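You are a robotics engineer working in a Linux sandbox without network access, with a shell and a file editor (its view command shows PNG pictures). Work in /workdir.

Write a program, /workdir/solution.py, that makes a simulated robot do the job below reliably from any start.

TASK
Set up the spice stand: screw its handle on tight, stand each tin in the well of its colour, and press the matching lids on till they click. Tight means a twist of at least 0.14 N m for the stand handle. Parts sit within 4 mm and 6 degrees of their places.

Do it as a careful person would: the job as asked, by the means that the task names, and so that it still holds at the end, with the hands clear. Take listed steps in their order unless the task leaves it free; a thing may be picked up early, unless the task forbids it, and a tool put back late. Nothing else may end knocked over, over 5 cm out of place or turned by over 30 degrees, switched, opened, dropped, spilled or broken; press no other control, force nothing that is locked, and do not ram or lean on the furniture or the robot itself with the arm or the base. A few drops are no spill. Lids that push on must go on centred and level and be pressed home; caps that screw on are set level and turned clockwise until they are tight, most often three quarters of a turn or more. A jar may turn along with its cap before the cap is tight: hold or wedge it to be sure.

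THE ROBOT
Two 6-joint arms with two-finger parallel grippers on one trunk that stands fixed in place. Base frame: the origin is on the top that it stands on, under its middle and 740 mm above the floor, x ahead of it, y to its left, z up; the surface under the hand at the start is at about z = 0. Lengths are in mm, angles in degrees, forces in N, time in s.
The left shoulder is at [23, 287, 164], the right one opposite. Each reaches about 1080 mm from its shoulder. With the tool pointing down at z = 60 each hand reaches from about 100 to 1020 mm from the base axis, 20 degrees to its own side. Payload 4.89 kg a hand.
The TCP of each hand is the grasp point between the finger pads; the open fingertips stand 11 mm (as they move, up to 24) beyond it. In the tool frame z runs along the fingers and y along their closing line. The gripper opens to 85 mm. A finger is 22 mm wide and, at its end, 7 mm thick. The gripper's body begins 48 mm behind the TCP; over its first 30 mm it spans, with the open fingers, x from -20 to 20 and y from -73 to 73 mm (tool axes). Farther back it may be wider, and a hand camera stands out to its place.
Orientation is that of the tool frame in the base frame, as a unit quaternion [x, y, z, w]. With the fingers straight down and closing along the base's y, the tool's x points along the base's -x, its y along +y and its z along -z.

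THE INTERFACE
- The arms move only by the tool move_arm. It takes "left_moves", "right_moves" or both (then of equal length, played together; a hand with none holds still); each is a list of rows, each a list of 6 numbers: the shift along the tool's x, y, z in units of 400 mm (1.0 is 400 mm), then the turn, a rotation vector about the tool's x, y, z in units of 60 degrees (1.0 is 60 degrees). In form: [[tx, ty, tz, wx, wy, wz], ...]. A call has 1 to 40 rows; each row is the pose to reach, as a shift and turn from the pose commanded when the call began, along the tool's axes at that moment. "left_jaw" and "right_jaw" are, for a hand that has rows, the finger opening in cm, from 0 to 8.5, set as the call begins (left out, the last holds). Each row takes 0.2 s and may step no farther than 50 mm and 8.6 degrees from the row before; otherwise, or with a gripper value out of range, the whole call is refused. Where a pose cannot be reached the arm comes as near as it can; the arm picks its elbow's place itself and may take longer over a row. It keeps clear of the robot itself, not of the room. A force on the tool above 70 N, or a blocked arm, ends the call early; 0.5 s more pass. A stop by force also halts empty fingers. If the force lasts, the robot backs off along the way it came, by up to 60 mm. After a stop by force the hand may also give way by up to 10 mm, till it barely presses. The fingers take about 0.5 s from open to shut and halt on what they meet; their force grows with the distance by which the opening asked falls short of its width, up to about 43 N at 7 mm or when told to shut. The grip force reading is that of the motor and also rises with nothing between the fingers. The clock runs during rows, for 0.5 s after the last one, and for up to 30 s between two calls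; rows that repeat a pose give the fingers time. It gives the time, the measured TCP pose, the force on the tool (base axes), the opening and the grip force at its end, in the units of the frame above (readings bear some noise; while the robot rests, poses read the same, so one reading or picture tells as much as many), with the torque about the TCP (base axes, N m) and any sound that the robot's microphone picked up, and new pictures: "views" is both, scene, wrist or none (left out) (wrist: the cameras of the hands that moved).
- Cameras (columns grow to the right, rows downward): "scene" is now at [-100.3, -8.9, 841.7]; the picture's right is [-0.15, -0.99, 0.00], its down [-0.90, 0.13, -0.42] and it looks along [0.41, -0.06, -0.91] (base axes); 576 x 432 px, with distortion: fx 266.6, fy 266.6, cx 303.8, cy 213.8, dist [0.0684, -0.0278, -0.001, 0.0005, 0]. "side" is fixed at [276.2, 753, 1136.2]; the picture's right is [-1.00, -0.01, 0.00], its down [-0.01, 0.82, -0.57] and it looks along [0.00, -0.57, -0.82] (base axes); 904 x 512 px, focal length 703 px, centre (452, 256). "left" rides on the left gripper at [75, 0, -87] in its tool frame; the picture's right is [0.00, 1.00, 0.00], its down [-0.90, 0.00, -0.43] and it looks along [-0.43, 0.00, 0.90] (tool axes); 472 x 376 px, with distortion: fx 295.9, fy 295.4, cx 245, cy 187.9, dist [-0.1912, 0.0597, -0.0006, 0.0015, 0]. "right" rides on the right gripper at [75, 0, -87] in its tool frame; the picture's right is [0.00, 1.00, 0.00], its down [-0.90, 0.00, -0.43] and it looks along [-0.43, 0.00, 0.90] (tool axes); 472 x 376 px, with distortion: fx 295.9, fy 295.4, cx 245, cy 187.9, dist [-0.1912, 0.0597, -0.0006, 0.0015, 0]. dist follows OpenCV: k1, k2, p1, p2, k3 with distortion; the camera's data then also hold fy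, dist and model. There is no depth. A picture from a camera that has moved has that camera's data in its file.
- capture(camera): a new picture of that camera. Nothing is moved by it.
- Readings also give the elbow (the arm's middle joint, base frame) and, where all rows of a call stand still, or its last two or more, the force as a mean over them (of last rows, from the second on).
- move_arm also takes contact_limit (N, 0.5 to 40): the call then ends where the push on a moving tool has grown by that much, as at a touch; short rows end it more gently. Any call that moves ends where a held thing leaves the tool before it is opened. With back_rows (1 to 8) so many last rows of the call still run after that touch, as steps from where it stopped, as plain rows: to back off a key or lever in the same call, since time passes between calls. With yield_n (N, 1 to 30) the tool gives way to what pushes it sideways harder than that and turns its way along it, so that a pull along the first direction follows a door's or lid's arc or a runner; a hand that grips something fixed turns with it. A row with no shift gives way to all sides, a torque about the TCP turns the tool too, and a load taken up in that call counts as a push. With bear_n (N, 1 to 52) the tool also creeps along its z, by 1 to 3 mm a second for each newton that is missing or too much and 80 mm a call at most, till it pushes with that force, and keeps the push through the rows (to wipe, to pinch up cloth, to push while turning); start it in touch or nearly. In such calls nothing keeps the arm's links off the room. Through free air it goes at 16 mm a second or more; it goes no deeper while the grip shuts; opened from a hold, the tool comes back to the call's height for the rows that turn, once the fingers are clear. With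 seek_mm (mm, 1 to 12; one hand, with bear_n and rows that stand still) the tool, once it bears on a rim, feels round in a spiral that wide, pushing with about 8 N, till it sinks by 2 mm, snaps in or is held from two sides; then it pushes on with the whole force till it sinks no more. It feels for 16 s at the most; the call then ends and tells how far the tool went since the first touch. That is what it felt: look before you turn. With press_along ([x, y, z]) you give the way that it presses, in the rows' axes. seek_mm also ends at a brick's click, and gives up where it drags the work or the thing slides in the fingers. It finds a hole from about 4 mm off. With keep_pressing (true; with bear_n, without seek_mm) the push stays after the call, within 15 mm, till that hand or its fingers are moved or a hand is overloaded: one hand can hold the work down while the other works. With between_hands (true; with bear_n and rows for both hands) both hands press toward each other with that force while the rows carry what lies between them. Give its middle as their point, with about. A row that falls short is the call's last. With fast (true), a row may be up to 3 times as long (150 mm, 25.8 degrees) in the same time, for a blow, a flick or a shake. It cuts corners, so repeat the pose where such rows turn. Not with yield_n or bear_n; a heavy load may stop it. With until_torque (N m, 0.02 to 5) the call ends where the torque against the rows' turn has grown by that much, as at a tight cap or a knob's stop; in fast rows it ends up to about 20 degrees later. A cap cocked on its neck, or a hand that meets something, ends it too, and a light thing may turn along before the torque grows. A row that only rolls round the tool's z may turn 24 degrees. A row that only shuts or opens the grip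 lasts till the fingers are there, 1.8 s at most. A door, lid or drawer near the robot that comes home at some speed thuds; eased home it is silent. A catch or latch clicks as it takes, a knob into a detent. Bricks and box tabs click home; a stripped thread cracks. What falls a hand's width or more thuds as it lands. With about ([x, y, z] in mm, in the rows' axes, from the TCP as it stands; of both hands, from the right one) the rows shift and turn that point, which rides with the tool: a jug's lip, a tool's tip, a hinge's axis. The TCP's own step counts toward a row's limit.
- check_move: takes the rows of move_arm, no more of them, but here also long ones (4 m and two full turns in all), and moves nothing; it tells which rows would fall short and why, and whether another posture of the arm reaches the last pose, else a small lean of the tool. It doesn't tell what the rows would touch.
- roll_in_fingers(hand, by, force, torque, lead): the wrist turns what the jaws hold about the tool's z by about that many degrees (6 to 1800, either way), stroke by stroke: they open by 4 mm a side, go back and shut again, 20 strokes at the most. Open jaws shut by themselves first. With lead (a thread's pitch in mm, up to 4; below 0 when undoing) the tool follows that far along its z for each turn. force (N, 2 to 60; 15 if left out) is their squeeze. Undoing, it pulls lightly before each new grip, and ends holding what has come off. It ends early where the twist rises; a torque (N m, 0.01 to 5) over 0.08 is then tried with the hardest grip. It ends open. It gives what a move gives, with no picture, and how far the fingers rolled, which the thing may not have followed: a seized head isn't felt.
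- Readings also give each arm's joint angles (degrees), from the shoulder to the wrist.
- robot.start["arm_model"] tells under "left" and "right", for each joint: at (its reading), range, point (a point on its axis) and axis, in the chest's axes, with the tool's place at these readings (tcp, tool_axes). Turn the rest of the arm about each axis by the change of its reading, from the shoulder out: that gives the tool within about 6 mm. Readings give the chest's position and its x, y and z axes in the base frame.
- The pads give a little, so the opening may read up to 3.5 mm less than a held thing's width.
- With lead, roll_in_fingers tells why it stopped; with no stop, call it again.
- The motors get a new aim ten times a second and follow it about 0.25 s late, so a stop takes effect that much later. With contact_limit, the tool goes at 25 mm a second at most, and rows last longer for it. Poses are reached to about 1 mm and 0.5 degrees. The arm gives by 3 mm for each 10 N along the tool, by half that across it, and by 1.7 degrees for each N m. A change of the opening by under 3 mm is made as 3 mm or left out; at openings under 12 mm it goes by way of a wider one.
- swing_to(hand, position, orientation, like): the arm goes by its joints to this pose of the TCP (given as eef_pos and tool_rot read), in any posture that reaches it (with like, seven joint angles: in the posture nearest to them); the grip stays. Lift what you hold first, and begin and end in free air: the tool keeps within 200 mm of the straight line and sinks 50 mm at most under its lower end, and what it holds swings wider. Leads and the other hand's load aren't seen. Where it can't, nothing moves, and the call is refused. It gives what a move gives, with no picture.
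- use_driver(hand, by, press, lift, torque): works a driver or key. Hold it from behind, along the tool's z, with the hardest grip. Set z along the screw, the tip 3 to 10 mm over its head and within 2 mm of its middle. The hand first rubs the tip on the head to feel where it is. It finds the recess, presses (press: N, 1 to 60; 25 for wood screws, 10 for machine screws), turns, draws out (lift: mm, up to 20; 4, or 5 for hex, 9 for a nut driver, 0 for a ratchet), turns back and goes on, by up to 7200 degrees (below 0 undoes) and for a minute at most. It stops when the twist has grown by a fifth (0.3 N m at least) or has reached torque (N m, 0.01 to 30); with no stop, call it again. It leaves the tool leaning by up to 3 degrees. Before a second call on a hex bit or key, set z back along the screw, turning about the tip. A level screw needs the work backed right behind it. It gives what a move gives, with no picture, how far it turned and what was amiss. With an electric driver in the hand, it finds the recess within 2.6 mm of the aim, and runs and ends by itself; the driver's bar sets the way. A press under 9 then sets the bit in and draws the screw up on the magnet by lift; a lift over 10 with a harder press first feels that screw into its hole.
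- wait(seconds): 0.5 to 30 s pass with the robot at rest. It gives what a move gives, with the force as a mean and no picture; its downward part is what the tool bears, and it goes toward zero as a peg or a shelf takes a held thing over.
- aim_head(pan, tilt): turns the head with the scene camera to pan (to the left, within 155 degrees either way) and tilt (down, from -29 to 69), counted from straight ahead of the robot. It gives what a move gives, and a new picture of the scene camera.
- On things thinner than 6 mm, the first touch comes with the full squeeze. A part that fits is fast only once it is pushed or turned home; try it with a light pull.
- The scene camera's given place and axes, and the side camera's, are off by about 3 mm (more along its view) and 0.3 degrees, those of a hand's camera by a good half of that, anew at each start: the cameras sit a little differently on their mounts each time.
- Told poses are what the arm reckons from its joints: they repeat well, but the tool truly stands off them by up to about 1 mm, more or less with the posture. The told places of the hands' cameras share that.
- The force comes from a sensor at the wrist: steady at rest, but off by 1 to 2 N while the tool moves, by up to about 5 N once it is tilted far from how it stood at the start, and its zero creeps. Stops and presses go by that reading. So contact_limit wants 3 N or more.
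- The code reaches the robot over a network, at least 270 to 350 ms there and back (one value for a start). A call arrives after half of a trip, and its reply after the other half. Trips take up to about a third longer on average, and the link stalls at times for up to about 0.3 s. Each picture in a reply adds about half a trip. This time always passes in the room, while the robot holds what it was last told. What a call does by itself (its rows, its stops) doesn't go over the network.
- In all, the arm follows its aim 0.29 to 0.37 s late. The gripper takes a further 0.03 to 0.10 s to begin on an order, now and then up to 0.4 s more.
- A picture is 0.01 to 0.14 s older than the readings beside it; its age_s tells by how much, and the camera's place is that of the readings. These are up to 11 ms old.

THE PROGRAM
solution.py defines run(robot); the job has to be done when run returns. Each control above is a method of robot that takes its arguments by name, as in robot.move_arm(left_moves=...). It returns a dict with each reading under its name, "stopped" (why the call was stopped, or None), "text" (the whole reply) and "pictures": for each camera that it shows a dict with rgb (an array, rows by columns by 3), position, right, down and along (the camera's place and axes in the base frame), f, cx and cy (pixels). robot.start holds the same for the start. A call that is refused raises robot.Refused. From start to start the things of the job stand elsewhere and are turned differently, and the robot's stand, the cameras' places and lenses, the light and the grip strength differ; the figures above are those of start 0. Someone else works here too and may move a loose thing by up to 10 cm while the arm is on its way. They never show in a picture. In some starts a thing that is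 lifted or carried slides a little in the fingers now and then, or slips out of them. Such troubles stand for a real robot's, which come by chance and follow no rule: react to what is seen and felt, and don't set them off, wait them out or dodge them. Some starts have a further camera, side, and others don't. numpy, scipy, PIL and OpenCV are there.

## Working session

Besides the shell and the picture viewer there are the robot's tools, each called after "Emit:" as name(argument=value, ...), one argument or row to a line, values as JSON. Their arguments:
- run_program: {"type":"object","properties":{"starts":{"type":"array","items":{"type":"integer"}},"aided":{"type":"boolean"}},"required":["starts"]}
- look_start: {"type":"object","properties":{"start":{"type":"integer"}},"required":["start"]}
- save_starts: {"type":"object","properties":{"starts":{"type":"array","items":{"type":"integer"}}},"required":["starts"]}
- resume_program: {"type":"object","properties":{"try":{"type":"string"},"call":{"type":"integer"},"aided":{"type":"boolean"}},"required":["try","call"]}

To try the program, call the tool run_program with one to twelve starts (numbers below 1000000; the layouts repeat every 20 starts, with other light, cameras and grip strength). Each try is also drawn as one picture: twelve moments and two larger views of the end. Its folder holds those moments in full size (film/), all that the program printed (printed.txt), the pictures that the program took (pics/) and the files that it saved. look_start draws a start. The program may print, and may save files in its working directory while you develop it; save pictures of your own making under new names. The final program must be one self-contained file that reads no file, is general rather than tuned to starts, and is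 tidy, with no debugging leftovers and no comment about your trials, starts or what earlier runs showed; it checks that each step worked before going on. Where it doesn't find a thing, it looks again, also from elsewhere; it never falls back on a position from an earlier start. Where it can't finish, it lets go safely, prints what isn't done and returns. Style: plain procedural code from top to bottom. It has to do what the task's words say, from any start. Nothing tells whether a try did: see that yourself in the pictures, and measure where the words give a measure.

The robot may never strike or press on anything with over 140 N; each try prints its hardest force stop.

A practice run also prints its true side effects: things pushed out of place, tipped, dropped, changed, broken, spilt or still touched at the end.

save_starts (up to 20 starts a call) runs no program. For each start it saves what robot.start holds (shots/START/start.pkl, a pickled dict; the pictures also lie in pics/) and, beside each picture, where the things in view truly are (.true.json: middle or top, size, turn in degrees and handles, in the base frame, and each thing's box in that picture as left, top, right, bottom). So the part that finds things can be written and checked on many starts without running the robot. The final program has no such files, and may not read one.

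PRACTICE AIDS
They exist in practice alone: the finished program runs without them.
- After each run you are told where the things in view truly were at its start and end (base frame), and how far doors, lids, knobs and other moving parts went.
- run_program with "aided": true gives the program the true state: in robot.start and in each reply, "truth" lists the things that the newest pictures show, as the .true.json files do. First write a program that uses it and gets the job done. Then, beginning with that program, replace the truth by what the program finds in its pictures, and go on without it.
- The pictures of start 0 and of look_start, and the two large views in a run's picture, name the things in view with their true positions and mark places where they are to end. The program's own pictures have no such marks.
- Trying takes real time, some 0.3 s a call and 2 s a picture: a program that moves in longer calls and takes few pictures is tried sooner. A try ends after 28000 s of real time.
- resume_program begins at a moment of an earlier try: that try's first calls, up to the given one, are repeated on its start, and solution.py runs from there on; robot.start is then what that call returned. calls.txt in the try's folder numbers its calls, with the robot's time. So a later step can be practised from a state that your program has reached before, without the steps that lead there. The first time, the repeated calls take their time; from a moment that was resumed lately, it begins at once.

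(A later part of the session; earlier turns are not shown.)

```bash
                odd = [l for l in out['text'].split('\n') if not l.startswith(('left_', 'right_', 't:', 'chest', 'head p', 'left joints', 'right joints', 'stops so', 'taken', 'truth', 'strokes')) and l.strip()]
                odd = [l.replace('the force on the tool changed by as much as was asked', 'TOUCH').split('; the commanded')[0] for l in odd]
                h = kw.get('hand') or ('left' if 'left_moves' in kw else 'right')
                if odd and k != 'capture': _say('   !', k, odd, out.get(h + '_eef_pos'), 'F', out.get(h + '_wrist_force'), 'Mz', out.get(h + '_moment', [0] * 3)[2], 'w', out.get(h + '_gripper_width'))
            elif 'would fall short' in out['text']: _say('   ! check', out['text'][:200].replace('\n', ' '))
            return out
        return g
_spy = None
def _say(*a):
    print(f'[{_spy.n} {_spy.t:.0f}s]' + ' ' * _depth[0], *a, flush=True)
def _p(part):
    return f"{middle(part).round(1).tolist()} tilt {angle(part['axis'], Z):.0f}"
def _tr(name):
    t = _spy.truth.get(name); return f"true {t['centre']} {t['tilt']}" if t else ''
def _wrap(fname, after=None):
    f = globals()[fname]
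    def g(*a, **k):
        _depth[0] += 1
        try: out = f(*a, **k)
        finally: _depth[0] -= 1
        if after: after(out, *a, **k)
        return out
    globals()[fname] = g
def _snap(job): return pickle.loads(pickle.dumps({k: v for k, v in job.items() if k not in ('robot', 'now')} | {'now': {k: v for k, v in job['now'].items() if k.startswith(('left', 'right'))}}))
_view_of = view_of
def view_of(job, hand, picture):
    v = _view_of(job, hand, picture); v['n'] = _spy.n
    _log.append({'n': _spy.n, 'hand': hand, 'job': _snap(job), 'truth': dict(_spy.truth)}); return v
def _state(job, tag):
    pickle.dump({'n': _spy.n, 'job': _snap(job)}, open(f'state_{_spy.n}.pk', 'wb')); pickle.dump(_log, open('log.pk', 'wb'))
_wrap('survey', lambda o, job: (_say('survey', o, {h: np.r_[difference(np.eye(4), m)].round(1).tolist() for h, m in job['mount'].items()}, 'stand', job['stand']['at'].round(1), round(job['stand']['yaw']), 'missing', [n for n in NAMES if n not in job['parts']]), _state(job, 's')))
_wrap('search', lambda o, job, name, near: _say('SEARCH', name, o, _p(job['parts'][name]) if o else '', _tr(name)))
_wrap('examine', lambda o, job, name, views: _say('examine', name, o, (_p(job['parts'][name]), round(float(likeness(job['parts'][name], unhidden(job, views, job['parts'][name]))[0]), 2)) if o else 'GONE', _tr(name)))
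_wrap('pick', lambda o, job, name, slant: _say('pick', name, slant, o or 'FAILED', job['width']))
_wrap('in_hand', lambda o, view, part: _say('in hand', (view['tool'][:3, :3].T @ (middle(o) - middle(part))).round(1), f"swivel {angle(o['axis'], part['axis']):.1f}", round(float(support(o, [view])[0]), 2), _p(o)))
_wrap('set_down', lambda o, job, hand: _say('set down', tool_pose(job, hand)[:3, 3].round()))
_wrap('measure_seat', lambda o, job, name, views: _say('seat', o, seat_of(job, name).round(1), 'stand', job['stand']['at'].round(1), round(job['stand']['yaw'], 1), round(float(support(job['stand'], [clear_of(v, job['parts'].values()) for v in views])[0]), 2)))
_wrap('short_of_seat', lambda o, job, hand, name: _say('short' if o < 4 else 'CAUGHT', round(o, 1), 'off', (tool_pose(job, hand)[:3, :3].T @ (moved(tool_pose(job, hand), job['load'][hand])['at'] - seat_of(job, name)))[:2].round(1), 'F', job['now'][hand + '_wrist_force']))
_wrap('twist_on', lambda o, job, hand: _say('twist', o))
_wrap('in_place', lambda o, job, name, views: _say('in place', name, o, _p(job['parts'][name]), round(float(support(job['parts'][name], unhidden(job, views, job['parts'][name]))[0]), 2), _tr(name)))
_wrap('put_on', lambda o, job, hand, name: (_say('== put_on', name, o or 'FAILED'), _state(job, name)))
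_wrap('route', lambda o, job, hand, goal, *a: o is None and _say('NO ROUTE', hand, tool_pose(job, hand)[:3, 3].round(), goal[:3, 3].round()))
_wrap('find_stand', lambda o, job, views, *a: _say('find stand', o['at'].round(), round(o['yaw']), round(float(support(o, views)[0]), 2)))
_wrap('name_parts', lambda o, job, views, found, names: _say('NAMING', len(found), len(names), 'missing', [n for n in NAMES if n not in job['parts'] and n != job['held']]))
def run(robot):
    global _spy
    _spy = _Spy(robot); t0 = time.process_time()
    try: (globals().get('_experiment') or _run)(_spy)
    finally:
        pickle.dump(_log, open('log.pk', 'wb')); _say('cpu', round(time.process_time() - t0))
E
cat > build.sh <<'E'
#!/bin/bash
# build.sh [debug [extra.py]]
cd /workdir
python3 - "$@" <<'P'
import sys
parts=[open(f'src/{n}.py').read().strip('\n') for n in ('10_head','20_arm','30_see','35_find','40_plan','50_work')]
if len(sys.argv)>1: parts.append(open('src/90_debug.py').read().strip('\n'))
for f in sys.argv[2:]: parts.append(open(f).read())
open('solution.py','w').write('\n\n\n'.join(parts)+'\n')
P
python3 -m py_compile solution.py && wc -l solution.py
E
chmod +x build.sh; ./build.sh debug
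python3 - <<'E'
s=open('/workdir/lib.py').read()
s=s.replace("'stand':None,'board':None,'leaflet':None}","'stand':None,'board':None,'leaflet':None,'placed':set(),'held':None,'load':dict.fromkeys(SIDE),'last':{}}")
s=s.replace("set_pose(job,h,shift(40*Z)@parking_pose(h,0),85.2)","set_pose(job,h,shift(SHOULDER*[1,SIDE[h],0])@turn(Z,25 if h=='left' else -15)@shift([380,-134*SIDE[h],370])@turn(Y,180),85.2)")
s=s.replace("job['leaflet']=find_flat('leaflet',b['at']+188*X,S,16,160,np.arange(-9,10,3.))","job['leaflet']=dict(find_flat('leaflet',b['at']+188*X,S,16,160,np.arange(-9,10,3.)),half=210)")
open('/workdir/lib.py','w').write(s)
E
cat > t_find.py <<'E'
exec(open('/workdir/lib.py').read())
import pickle
from multiprocessing import Pool
cv2.setNumThreads(1)
def one(s):
    job,V,T=surveyed(s); P=true_parts(T); S=V[:3]+V[6:9]; t0=time.time()
    st=find_stand(job,S,job['board']['at']+10*Z,136); out=[]
    if abs((st['yaw']-job['stand']['yaw']+180)%360-180)>3: out.append('STAND YAW')
    take_stock(job,S); t=time.time()-t0
    for n,p in P.items():
        f=job['parts'].get(n)
        if f is None: out.append(f'MISS {n} {p["c"]} {p["tilt"]}'); continue
        e=np.linalg.norm(middle(f)-p['c']); tl=angle(f['axis'],Z)
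        if e>4.5 or abs(tl-p['tilt'])>15: out.append(f"{n} e{e:.0f} t{tl:.0f}/{p['tilt']}")
    pickle.dump(job,open(f'/tmp/J{s}.pk','wb'))
    for h in SIDE: set_pose(job,h,parking_pose(h,0),85)
    for n in NAMES:
        f=job['parts'].pop(n,None)
        if f is None: continue
        for sl in (0,)*bool(f['axis'][2]>.7)+slants_for(f):
            ch=plan_grasp(job,n,f,sl,hands_for(f['at']))[2]
            if ch: break
        if not ch: out.append(f'NO GRASP {n} {middle(f).round()} {f["axis"].round(1)}')
        elif sl not in(0,60) or ch[0][0]!=hands_for(f['at'])[0] or ch[0][1]: out.append(f'{n}@{sl}:{ch[0][0]}{ch[0][1]}')
    return f"{s} {t:.0f}s | "+'; '.join(out)
with Pool(2) as p: print(*p.map(one,range(20)),sep='\n')
E
export OMP_NUM_THREADS=1 OPENBLAS_NUM_THREADS=1; time python3 t_find.py
```

```text
1576 solution.py
0 16s | 
1 14s | 
2 13s | white tin@0:right1
3 17s | handle@90:right0
4 14s | 
5 13s | purple lid e3 t1/19; red lid@0:left0
6 16s | white tin@0:right1
7 15s | white tin@0:right1
8 15s | white tin@0:right0
9 13s | 
10 13s | red lid e1 t16/0; handle@90:right0; red lid@45:right0; black lid@30:right0
11 12s | 
12 12s | handle@60:left0
13 12s | red lid e4 t3/21; handle e6 t97/99; red lid@45:right0
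14 14s | green tin@90:right0
15 12s | yellow tin e7 t0/14; NO GRASP handle [ 329. -447.   15.] [ 1.  -0.2 -0. ]; red lid@0:left0
16 18s | green tin@90:left0; black lid@45:right0
17 12s | white tin@0:right1
18 12s | white tin@60:right1
19 15s | 
real	2m44.396s
user	5m2.184s
sys	0m1.300s
```

```bash
cd /workdir && ls && cat src/10_head.py
```

```text
__pycache__
build.sh
dev.py
geo.py
last.sh
lib.py
mont.py
pics
runs
shots
solution.py
src
start0
t_find.py
v
"""Set up the spice stand: handle screwed on tight, tins in their wells, lids pressed home.

Lengths are in mm and angles in degrees. A pose is a 4 x 4 matrix in the base frame. Every part is
round, so its pose is the middle of its foot ('at') and the way its axis points ('axis').
"""
import cv2
import numpy as np
from scipy.optimize import linear_sum_assignment
from scipy.spatial.transform import Rotation

X, Y, Z = np.eye(3)
COLOURS = ('white', 'green', 'red', 'yellow', 'purple', 'black')  # The wells, clockwise.
NAMES = ('handle',) + tuple(colour + ' ' + kind for kind in ('tin', 'lid') for colour in COLOURS)

# The parts: outlines as (height, radius).
OUTLINE = {
    'tin': np.array([(0, 23), (52, 23)], float),
    'lid': np.array([(0, 25.5), (14, 25.5)], float),
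    'handle': np.array([(0, 16), (7, 16), (17, 11), (60, 10.8), (69, 14.5), (85, 14.5), (93, 10)], float),
}
HEIGHT = {kind: outline[-1, 0] for kind, outline in OUTLINE.items()}
RADIUS = {kind: outline[:, 1].max() for kind, outline in OUTLINE.items()}
STAND_RADIUS, STAND_HEIGHT, STUD_HEIGHT = 108.0, 26.0, 40.0
WELL_RING, WELL_RADIUS, WELL_FLOOR = 72.0, 24.7, 12.0
BOARD_HALF, BOARD_TOP = np.array([150.0, 350.0]), 10.0
LEAFLET_HALF, LEAFLET_TOP, LEAFLET_LEAN, LEAFLET_DEPTH = 210.0, 265.0, 134.0, 193.0

# What the cameras see of round things: sections from the foot's middle over the side to the top's middle,
# as (height, radius, whether a line shows there).
SECTION = {
    'tin': [(0.5, 0, 0), (0.5, 22.5, 1), (15.3, 23.1, 1), (38.3, 23, 1), (48.5, 22.6, 0), (52, 21.1, 1), (52, 0, 0)],
    'lid': [(0, 0, 0), (0, 24.8, 1), (14, 24.7, 1), (14, 0, 0)],
    'handle': [(0, 0, 0), (0, 16, 1), (7, 16, 1), (17, 11, 0), (45, 9.1, 0), (60, 10.8, 0), (69, 14.2, 0), (85, 14.6, 0),
               (92.6, 9.8, 1), (92.6, 0, 0)],
    'stand': [(1.5, 0, 0), (1.5, 107.7, 0), (21.4, 108, 0), (26, 103, 0), (26, 0, 0)],
    'well': [(26, 27.5, 0), (23.4, 24.35, 0), (13, 23.6, 1), (13, 0, 0)],
    'disc': [(26.3, 20, 0), (26.3, 16.1, 1), (26.3, 0, 0)],
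}

# How far a fit may take a thing along and about the x, y and z axes.
STANDING, LOOSE = (10, 10, 0.01, 0.001, 0.001, 8), (10, 10, 4, 8, 8, 8)

CELL = 4  # The side of a cell in maps of the table.
# Tints as (log of brightness against the board, redness, yellowness), and how much they vary with the light.
PAINT = {'white': (-0.15, 0.01, 0.01), 'green': (-0.95, -0.37, 0.38), 'red': (-1.0, 0.8, 0.04),
         'yellow': (-0.6, 0.23, 0.64), 'purple': (-0.85, 0.26, -0.43), 'black': (-1.22, 0.01, -0.01)}
SPICE = {'white': (0.0, 0.0, -0.01), 'green': (-0.75, -0.09, 0.36), 'red': (-0.85, 0.75, 0.08),
         'yellow': (-0.55, 0.34, 0.62), 'purple': (-1.05, 0.38, -0.07), 'black': (-1.25, 0.05, 0.02)}
STEEL = ((-1.05, 0.19, 0.13), (-0.7, 0.03, 0.02))  # A tin's bottom mirrors the table or the board.
BRASS, TINT_SPREAD = (-0.8, 0.25, 0.5), np.array([0.4, 0.13, 0.13])

# Grips as (height on the part, how far the fingertips reach past it): along the part's axis, and slanted to it.
GRIP_ON_TOP = {'tin': (38, 11), 'lid': (8, 5.5), 'handle': (78, 13)}
GRIP_ASKEW = {'tin': (28, 12), 'lid': (13.5, 1), 'handle': (44, 6)}
# How far a part goes in after passing the rim of its well, its tin or the stud.
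ENTRY = {'tin': 14.0, 'lid': 11.0, 'handle': 10.0}
PITCH, THREAD, TIGHT = 1.25, 3.5, 0.3  # mm a turn, mm of thread, N m.

# The robot.
SIDE = {'left': 1, 'right': -1}
OTHER = {'left': 'right', 'right': 'left'}
SHOULDER = np.array([60.0, 420.0, 163.9])
UPPER_ARM, FOREARM, SIDEWAYS, WRIST, HAND = 425.0, 392.2, 134.0, 100.0, 241.8
CAMERA_AT, CAMERA_LEAN = np.array([75.0, 0.0, -87.4]), 25.48
# Places (x, y to the hand's side, z) and pitches of a hand's camera for the first look at the table.
OVERVIEWS = ((330, 330, 415, 24), (240, 290, 460, 0), (280, 70, 440, 8))
# Where an idle arm waits: (heading, reach, height).
PARKING = {'left': ((25, 360, 290), (110, 380, 290), (-20, 300, 330)),
           'right': ((-20, 360, 290), (15, 300, 330), (-45, 300, 290))}


# ---------------------------------------------------------------- geometry

def unit(v):
    return v / np.maximum(np.linalg.norm(v, axis=-1, keepdims=True), 1e-9)


def dot(a, b):
    return (a * b).sum(-1)


def angle(a, b):
    return np.degrees(np.arccos(np.clip(dot(unit(a), unit(b)), -1, 1)))


def heading(degrees):
    a = np.radians(degrees)
    return np.stack([np.cos(a), np.sin(a), 0 * a], -1)


def shift(v):
    v = np.asarray(v, float)
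    pose = np.tile(np.eye(4), v.shape[:-1] + (1, 1))
    pose[..., :3, 3] = v
    return pose


def turn(axis, degrees):
    vector = np.multiply.outer(np.asarray(degrees, float), axis)
    pose = shift(0 * vector)
    pose[..., :3, :3] = Rotation.from_rotvec(vector, degrees=True).as_matrix()
    return pose


def frame(at, axis):
    """A pose with z along the axis and y level."""
    y = np.cross(Z, axis)
    y = unit(y) if np.linalg.norm(y) > 1e-3 else Y
    pose = shift(at)
    pose[:3, :3] = np.stack([np.cross(y, axis), y, axis], 1)
    return pose


def apply(pose, points):
    return np.asarray(points, float) @ np.swapaxes(pose[..., :3, :3], -1, -2) + pose[..., None, :3, 3]


def difference(a, b):
    """The shift and the rotation vector that lead from pose a to pose b, along the axes of a."""
    d = np.linalg.inv(a) @ b
    return d[..., :3, 3], Rotation.from_matrix(d[..., :3, :3]).as_rotvec(degrees=True)


def middle(part):
    return part['at'] + part['axis'] * HEIGHT[part['kind']] / 2


def top_of(part):
    return part['at'] + part['axis'] * HEIGHT[part['kind']]


def reversed_part(part):
    return dict(part, at=top_of(part), axis=-part['axis'])


def kind_of(name):
    return name.split()[-1]


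def moved(pose, part):
    return dict(part, at=apply(pose, [part['at']])[0], axis=pose[:3, :3] @ part['axis'])


def rod(a, b, radius=0.0, coat=0.0):
    """A solid: the cylinder from a to b with a rounded coat all over it."""
    a, b = np.broadcast_arrays(np.asarray(a, float), np.asarray(b, float))
    half = np.linalg.norm(b - a, axis=-1, keepdims=True) / 2
    return np.concatenate([(a + b) / 2, unit(b - a), half, half * 0 + radius, half * 0 + coat], -1)


def gap_to_rods(points, rods):
    """The distance from each point (..., n, 3) to the nearest of the rods (..., k, 9); negative inside."""
    d = points[..., :, None, :] - rods[..., None, :, :3]
    along = dot(d, rods[..., None, :, 3:6])
    out = np.sqrt(np.maximum(dot(d, d) - along ** 2, 0)) - rods[..., None, :, 7]
    along = np.abs(along) - rods[..., None, :, 6]
    gap = np.minimum(np.maximum(along, out), 0) + np.hypot(np.maximum(along, 0), np.maximum(out, 0))
    return (gap - rods[..., None, :, 8]).min(-1)


def part_rods(part, coat=0.0):
    outline = OUTLINE[part['kind']]
    return [rod(part['at'] + part['axis'] * h0, part['at'] + part['axis'] * h1, max(r0, r1), coat)
            for (h0, r0), (h1, r1) in zip(outline, outline[1:])]


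def in_plan(thing, points):
    """Points in the axes of the stand, the board or the leaflet."""
    return (np.asarray(points, float) - thing['at']) @ turn(Z, thing['yaw'])[:3, :3]


def well(stand, colour):
    """The middle of a well's floor."""
    return stand['at'] + WELL_RING * heading(stand['yaw'] - 60 * COLOURS.index(colour)) + WELL_FLOOR * Z


def gap_to_board(board, points):
    """The level distance to the board's edge; negative over the board."""
    return (np.abs(in_plan(board, points)[..., :2]) - BOARD_HALF).max(-1)


def ground(job, points):
    return np.where(gap_to_board(job['board'], points) < 0, BOARD_TOP, 0.0)


def gap_to_leaflet(leaflet, points):
    x, y, z = np.moveaxis(in_plan(leaflet, points), -1, 0)
    front = (z * LEAFLET_LEAN - x * LEAFLET_TOP) / np.hypot(LEAFLET_LEAN, LEAFLET_TOP)
    return np.maximum.reduce([front, np.abs(y) - leaflet['half'], z - LEAFLET_TOP])
```

```bash
cd /workdir && cat src/20_arm.py src/40_plan.py
```

```text
# ---------------------------------------------------------------- the arms

def joints_for(hand, poses):
    """Heading, shoulder, elbow, wrist pitch, wrist bend and roll (radians) for tool poses; nan where out of range."""
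    side = SIDE[hand]
    x, z = poses[..., :3, 0], poses[..., :3, 2]
    wrist = poses[..., :3, 3] - HAND * z - SHOULDER * [1, side, 1]
    with np.errstate(invalid='ignore'):
        swing = np.arctan2(wrist[..., 1], wrist[..., 0]) + side * np.arcsin(SIDEWAYS / np.hypot(wrist[..., 0], wrist[..., 1]))
        ahead = heading(np.degrees(swing))
        across = np.cross(Z, ahead)
        link = unit(np.cross(z, across))
        out, up = dot(wrist - WRIST * link, ahead), (wrist - WRIST * link)[..., 2]
        elbow = np.arccos((out ** 2 + up ** 2 - UPPER_ARM ** 2 - FOREARM ** 2) / (2 * UPPER_ARM * FOREARM))
        shoulder = np.arctan2(out, up) - np.arctan2(FOREARM * np.sin(elbow), UPPER_ARM + FOREARM * np.cos(elbow))
        pitch = np.arctan2(-link[..., 2], dot(link, ahead))
        bend = np.arcsin(dot(z, across))
        roll = np.arctan2(dot(x, np.cross(link, z)), -dot(x, link))
    joints = np.stack([swing, shoulder, elbow, pitch, bend, roll], -1)
    limited = np.degrees(np.stack([swing, shoulder, elbow, shoulder + elbow - pitch, bend, roll], -1))
    good = ((limited > [-165, -90, 15, -60, -68, -171]) & (limited < [165, 105, 161, 265, 68, 171])).all(-1)
    return np.where(good[..., None], joints, np.nan)


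def arm_chain(hand, joints):
    """The tool poses for these joints, and the arm's links as rods from the foot to the wrist."""
    swing, shoulder, elbow, pitch, bend, roll = (joints[..., k, None] for k in range(6))
    ahead = heading(np.degrees(swing[..., 0]))
    across = np.cross(Z, ahead)
    inward = -SIDE[hand] * across
    base = SHOULDER * [1, SIDE[hand], 1] + 0 * ahead
    knee = base + UPPER_ARM * (np.sin(shoulder) * ahead + np.cos(shoulder) * Z)
    first = knee + FOREARM * (np.sin(shoulder + elbow) * ahead + np.cos(shoulder + elbow) * Z)
    second = first + SIDEWAYS * inward
    link = np.cos(pitch) * ahead - np.sin(pitch) * Z
    third = second + WRIST * link
    z = np.cos(bend) * np.cross(across, link) + np.sin(bend) * across
    x = np.sin(roll) * np.cross(link, z) - np.cos(roll) * link
    poses = shift(third + HAND * z)
    poses[..., :3, :3] = np.stack([x, np.cross(z, x), z], -1)
    links = [(base * [1, 1, 0], base + 15 * Z, 70), (base, base + 150 * inward, 64),
             (base + 138 * inward, knee + 138 * inward, 54), (knee, knee + 150 * inward, 62), (knee, first, 42),
             (first - 20 * inward, second, 43), (second - 20 * link, third, 43), (third - 20 * z, third + 115 * z, 43)]
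    return poses, np.stack([rod(a, b, 0, coat) for a, b, coat in links], -2)


def fingertip(opening):
    """How far the fingertips stand beyond the TCP at this opening."""
    return 57.15 * np.sqrt(1 - (opening / 114.3 - 0.094) ** 2) - 32.4


def hand_balls(opening):
    """The gripper and its camera as balls (x, y, z, radius) in the tool frame."""
    y, tip = opening / 2, fingertip(opening)
    finger = [(x, y + out, tip - 1, 1) for x in (-10, 0, 10) for out in (1, 6)]
    finger += [(x, y + 7, tip - back, 7) for x in (-4, 4) for back in (13, 23, 33)]
    finger += [(x, y + out, tip - back, 10) for x in (-8, 8) for out, back in ((10, 46), (24, 55))]
    finger += [(0, y / 2 + 42, tip - 76, 17), (0, 58, tip - 98, 17), (0, 22, -70, 23)]
    body = [(0, 0, -112, 42), (-44, 0, -102, 24), (55, 0, -112, 16), (81, 0, -101, 22)]
    return np.array(finger + [(x, -out, z, r) for x, out, z, r in finger] + body, float)


def part_balls(part):
    """Balls (x, y, z, radius) that outline a part."""
    ring = heading(np.arange(0, 360, 45))
    points = np.vstack([ring * (r - 2) + Z * np.clip(h, 2, HEIGHT[part['kind']] - 2) for h, r in OUTLINE[part['kind']][[0, -1]]])
    return np.c_[apply(frame(part['at'], part['axis']), points), np.full(len(points), 2.0)]


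def arm_rods(hand, pose, opening=85.0):
    """A whole arm as rods, for the other arm to keep clear of."""
    links = arm_chain(hand, joints_for(hand, pose))[1]
    y, tip = opening / 2, fingertip(opening)
    spans = [((0, -52, -75), (0, 52, -75), 26), ((-44, 0, -102), (81, 0, -101), 24),
             ((0, y + 7, tip - 8), (0, y + 18, -45), 15), ((0, -y - 7, tip - 8), (0, -y - 18, -45), 15)]
    return np.vstack([links] + [rod(*apply(pose, [a, b]), 0, coat) for a, b, coat in spans])


def parking_pose(hand, number):
    swing, reach, height = PARKING[hand][number]
    spot = shift(SHOULDER * [1, SIDE[hand], 0]) @ turn(Z, swing) @ shift([reach, -SIDE[hand] * SIDEWAYS, height])
    return spot @ turn(Y, 180)


def fixed_rods(job):
    """The camera post between the arms, and whatever else was seen lying about."""
    post = [rod((0, 0, 0), (0, 0, 70), 56, 8), rod((-70, 0, 105), (60, 0, 105), 0, 45), rod((-10, 0, 110), (-160, 0, 850), 0, 45)]
    return post + job['clutter']


def stand_rods(job, coat=0.0):
    at = job['stand']['at']
    return [rod(at, at + STAND_HEIGHT * Z, STAND_RADIUS, coat), rod(at, at + STUD_HEIGHT * Z, 4, coat)]


def clearance(job, hand, poses, opening, skip=(), other=None):
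    """The least room that the arm has at each of the poses; below 0 it is too near something or can't get there."""
    poses = np.asarray(poses)
    joints = joints_for(hand, poses)
    room = np.full(len(poses), -999.0)
    good = np.flatnonzero(np.isfinite(joints).all(-1))
    things = fixed_rods(job) + (stand_rods(job, 2) if job['stand'] and 'stand' not in skip else [])
    things += [r for name, part in job['parts'].items() if name not in skip for r in part_rods(part, 3)]
    other = arm_rods(OTHER[hand], tool_pose(job, OTHER[hand]) if other is None else other)
    other[:, 8] += 15
    things = np.vstack(things + [other])
    load = job['load'][hand]
    own = hand_balls(opening) if load is None else np.vstack([hand_balls(opening), part_balls(load)])
    for k in range(0, len(good), 200):
        chunk = good[k:k + 200]
        links = arm_chain(hand, joints[chunk])[1]
        outer = links[:, 4:]
        spine = outer[..., None, :3] + outer[..., None, 3:6] * outer[..., None, 6:7] * np.linspace(-1, 1, 5)[:, None]
        points = np.concatenate([apply(poses[chunk], own[:, :3]), spine.reshape(len(chunk), -1, 3)], 1)
        radii = np.r_[own[:, 3], np.repeat(outer[0, :, 8], 5)]
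        x, y, z = np.moveaxis(points - job['board']['at'], -1, 0)
        low, high = points.min((0, 1)), points.max((0, 1))
        near = np.linalg.norm(things[:, :3] - things[:, :3].clip(low, high), axis=1) < things[:, 6:].sum(1) + 80
        near[0] = True
        gaps = np.minimum.reduce([gap_to_rods(points, things[near]), gap_to_leaflet(job['leaflet'], points) - 8,
                                  345 - x, y + 750, np.maximum(70 - x, 648 - z)]) - radii
        beyond = np.r_[:len(own), len(own) + 10:len(radii)]
        gaps[:, beyond] = np.minimum(gaps[:, beyond], gap_to_rods(points[:, beyond], links[:, :3]) - radii[beyond] - 10)
        gaps[:, :len(own)] = np.minimum(gaps[:, :len(own)], gap_to_rods(points[:, :len(own)], links[:, 4:5]) - own[:, 3] - 10)
        above = np.minimum(z, np.maximum(z - BOARD_TOP, gap_to_board(job['board'], points))) - radii * np.where(radii > 12, 1.2, 1)
        above[:, len(hand_balls(opening)):len(own)] += 4
        above = above.min(-1) - 1.5
        room[chunk] = np.minimum(gaps.min(-1), np.where(above < 0, above, 999))
    return room


# ---------------------------------------------------------------- moving

def tool_pose(job, hand):
    pose = shift(job['now'][hand + '_eef_pos'])
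    pose[:3, :3] = Rotation.from_quat(job['now'][hand + '_tool_rot']).as_matrix()
    return pose


def opening_of(job, hand):
    return job['now'][hand + '_gripper_width']


def line(a, b, step=40.0):
    """Poses along the straight way from a to b, a row apart."""
    way, spin = difference(a, b)
    count = int(max(np.linalg.norm(way) / step, np.linalg.norm(spin) / 7.5)) + 1
    share = np.arange(1, count + 1) / count
    return a @ shift(np.outer(share, way)) @ turn(spin, share)


def sweep(hand, a, b):
    """Poses on the way from a to b when the joints turn evenly, a row apart."""
    first, last = joints_for(hand, a), joints_for(hand, b)
    if not np.isfinite(first + last).all():
        return line(a, b)
    poses = arm_chain(hand, np.linspace(first, last, 200))[0]
    way, spin = difference(poses[:-1], poses[1:])
    cost = np.r_[0, np.cumsum(np.maximum(np.linalg.norm(way, axis=1) / 40, np.linalg.norm(spin, axis=1) / 7.5) + 1e-9)]
    share = np.interp(np.linspace(0, cost[-1], int(cost[-1]) + 2)[1:], cost, np.linspace(0, 1, 200))
    return arm_chain(hand, first + np.outer(share, last - first))[0]


def rows_for(start, poses):
    way, spin = difference(start, np.asarray(poses))
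    return np.c_[way / 400, spin / 60].tolist()


def move(job, hand, poses, opening=None, **options):
    """Go through the poses. Returns why the move was stopped, or None."""
    if opening is not None:
        options[hand + '_jaw'] = float(np.clip(opening / 10, 0, 8.5))
    poses = list(poses) + [poses[-1]]
    while poses:
        start = tool_pose(job, hand)
        poses = list(line(start, poses[0], 48.0)) + poses[1:] if len(line(start, poses[0], 48.0)) > 1 else poses
        job['now'] = job['robot'].move_arm(**{hand + '_moves': rows_for(start, poses[:40])}, **options)
        job['heard'] += ' ' + str(job['now'].get('heard', ''))
        if job['now']['stopped']:
            return job['now']['stopped']
        poses = poses[40:]
    return None


def slide(job, hand, goal, step=40.0, **options):
    return move(job, hand, line(tool_pose(job, hand), goal, step), **options)


def set_jaw(job, hand, opening):
    return move(job, hand, [tool_pose(job, hand)], opening)


def is_at(job, hand, goal):
    way, spin = difference(tool_pose(job, hand), goal)
    return np.linalg.norm(way) < 3 and np.linalg.norm(spin) < 2


def route(job, hand, goal, opening, skip=()):
    """The lowest way over to the goal that has room: up, across and down. None if there is none."""
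    start = tool_pose(job, hand)
    ends = clearance(job, hand, [start, goal], opening, skip).min()
    best, most = None, min(ends, 0) - 2
    for height, pull in ((0, 0), (130, 0), (170, 0), (220, 0), (280, 0), (340, 0), (280, 0.5), (340, 0.8)):
        a, b = (shift(Z * max(height - pose[2, 3], 0)) @ pose for pose in (start, goal))
        stops = [a, b]
        if pull:
            via = parking_pose(hand, 0)
            via[:3, 3] = (1 - pull) * (a + b)[:3, 3] / 2 + pull * np.array([360, 250 * SIDE[hand], height])
            stops = [a, via, b]
        legs = [sweep(hand, p, q) for p, q in zip(stops, stops[1:])]
        legs = [line(start, a)] * bool(a[2, 3] > start[2, 3]) + legs + [line(b, goal)] * bool(b[2, 3] > goal[2, 3])
        path = np.concatenate(legs)
        room = clearance(job, hand, path, opening, skip).min()
        if room > most and not falls_short(job, hand, path):
            best, most = path, room
            if room >= min(ends - 1, 25):
                break
    return best


def falls_short(job, hand, path):
    """Ask the robot whether its own body is in the way."""
    some = path[np.unique(np.linspace(0, len(path) - 1, 40).round().astype(int))]
    try:
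        reply = job['robot'].check_move(**{hand + '_moves': rows_for(tool_pose(job, hand), some)})
    except job['robot'].Refused:
        return True
    return 'would fall short' in reply['text']


def travel(job, hand, goal, opening=None, skip=()):
    """Take the hand over to the goal. Returns whether it got there."""
    if is_at(job, hand, goal) and opening is None:
        return True
    path = route(job, hand, goal, max(opening or 0, opening_of(job, hand)), skip)
    if path is None or move(job, hand, path, opening):
        return False
    return is_at(job, hand, goal)


# ---------------------------------------------------------------- choosing poses

def ranked(job, hands, stages, cost, skip=()):
    """Candidates, best first, as (hand, where the other arm waits, number). Each stage is (poses, opening)."""
    found = []
    for rank, hand in enumerate(hands):
        roll = np.abs(joints_for(hand, stages[0][0]) - joints_for(hand, tool_pose(job, hand)))[:, 5]
        for spot in range(len(PARKING[hand])):
            room = np.full(len(cost), 15.0)
            for poses, opening in stages:
                alive = np.flatnonzero(room > 0)
                room[alive] = np.minimum(room[alive], clearance(job, hand, poses[alive], opening, skip, parking_pose(OTHER[hand], spot)))
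            score = room - cost - np.nan_to_num(roll) - 5 * rank - 2 * (spot > 0)
            found += [(score[k], hand, spot, k) for k in np.flatnonzero(room > 0)]
            if room.max() >= 15:
                break
        if found and max(found)[0] > 10:
            break
    return [entry[1:] for entry in sorted(found, reverse=True)]


def hands_for(at):
    return ('left', 'right') if at[1] > 0 else ('right', 'left')


def park(job, hand, spot=0):
    return travel(job, hand, parking_pose(hand, spot))


def make_way(job, hand, spot):
    """Send the other arm to its waiting place; this hand steps back first if it is in the way."""
    return park(job, OTHER[hand], spot) or (park(job, hand) and park(job, OTHER[hand], spot))


def go_to_best(job, choices, poses, opening=None):
    """Go to the pose of the best choice that can be got to. Returns its hand and number, or None."""
    for hand, spot, k in choices[:6]:
        if make_way(job, hand, spot) and travel(job, hand, poses[k], opening):
            return hand, k
        if job['held'] and not holds(job, hand):
            break
    return None


def grip_width(kind, slant):
    height = (GRIP_ON_TOP[kind] if slant == 0 else GRIP_ASKEW[kind])[0]
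    return 2 * np.interp(height, *OUTLINE[kind].T)


def grasps(part, slant):
    """Tool poses that hold the part, the tool slanted from the part's axis with the camera toward its top."""
    kind = part['kind']
    height, beyond = GRIP_ON_TOP[kind] if slant == 0 else GRIP_ASKEW[kind]
    grip = shift(Z * height) @ turn(Y, 180 + slant) @ shift(Z * (beyond - fingertip(grip_width(kind, slant))))
    return frame(part['at'], part['axis']) @ turn(Z, np.arange(0, 360, 10.0)) @ grip


def plan_grasp(job, name, part, slant, hands, near=None):
    """The grasps of a part, the jaws' opening for them, and the choices among them; near is a pose to keep to."""
    poses = grasps(part if part['axis'][2] > -0.7 else reversed_part(part), slant)
    cost = 25 * np.abs(poses[:, 2, 1]) + 99 * (poses[:, 2, 2] > -0.4)
    if near is not None:
        cost += np.linalg.norm(difference(near, poses)[1], axis=1) / 5
    width = grip_width(part['kind'], slant)
    for opening in (width + 18, width + 10):
        stages = [(poses, opening), (poses, width), (poses @ shift(-25 * Z), opening), (poses @ shift(-75 * Z), opening)]
        choices = [choice for choice in ranked(job, hands, stages, cost, [name]) if cost[choice[2]] < 99]
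        if choices:
            break
    return poses, opening, choices


def slants_for(part):
    """The slants at which to take a part that can't be taken from its top, the handiest first."""
    return (60, 67, 75, 90, 105) if abs(part['axis'][2]) < 0.7 else (60, 45, 30)


def free_spots(job, size, near):
    """Level places with room for something of this radius, the handiest first."""
    spots = grid(np.arange(150, 600, 25), np.arange(-575, 576, 25))
    spots[:, 2] = ground(job, spots)
    things = fixed_rods(job) + stand_rods(job) + [r for part in job['parts'].values() for r in part_rods(part)]
    things += [rod(SHOULDER * [1, side, 0], SHOULDER * [1, side, 1], 170) for side in SIDE.values()]
    room = np.minimum(gap_to_rods(spots + 15 * Z, np.array(things)), gap_to_leaflet(job['leaflet'], spots)) - size
    edge = gap_to_board(job['board'], spots)
    cost = np.linalg.norm(spots - near, axis=1) / 12 - np.minimum(room, 80) / 2.5 + 12 * (edge > 0)
    good = np.flatnonzero((room > 22) & (np.abs(edge) > size + 6) & (in_plan(job['board'], spots)[:, 0] < 250))
    return spots[good[np.argsort(cost[good])]]


def placings(load, at, lying=False):
    """Tool poses that put the held part at this place, upright or lying, turned every way."""
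    tool = np.linalg.inv(frame(load['at'], load['axis']))
    if lying:
        tools = shift([-HEIGHT[load['kind']] / 2, 0, RADIUS[load['kind']]]) @ turn(Y, 90) @ turn(Z, [0, 180]) @ tool
        tool = tools[np.argmin(tools[:, 2, 2])]
    return shift(at) @ turn(Z, np.arange(0, 360, 10.0)) @ tool


def plan_set_down(job, hand, lying):
    """Poses and choices for setting the held part down where it can then be taken from its top, or toward it."""
    load, opening = job['load'][hand], opening_of(job, hand)
    size = np.hypot(RADIUS[load['kind']], HEIGHT[load['kind']] / 2 * lying)
    for spot in free_spots(job, size, tool_pose(job, hand)[:3, 3])[:40]:
        poses = placings(load, spot, lying)
        stages = [(poses, opening + 16), (shift(25 * Z) @ poses, opening), (poses @ shift(-60 * Z), opening + 16)]
        choices = ranked(job, [hand], stages, np.zeros(len(poses)))
        later = dict(job, load=dict.fromkeys(SIDE))
        for rank, choice in enumerate(choices[:6 if lying else 1]):
            if plan_grasp(later, job['held'], moved(poses[choice[2]], load), 60 * lying, hands_for(spot))[2]:
                return poses, [choice] if lying else choices
    return None, []


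def camera_pose(at, yaw, pitch):
    """The tool pose that has the camera at this place, leaning from straight down by the pitch."""
    return shift(at) @ turn(Z, yaw) @ turn(Y, 180 + CAMERA_LEAN - pitch) @ shift(-CAMERA_AT)
```

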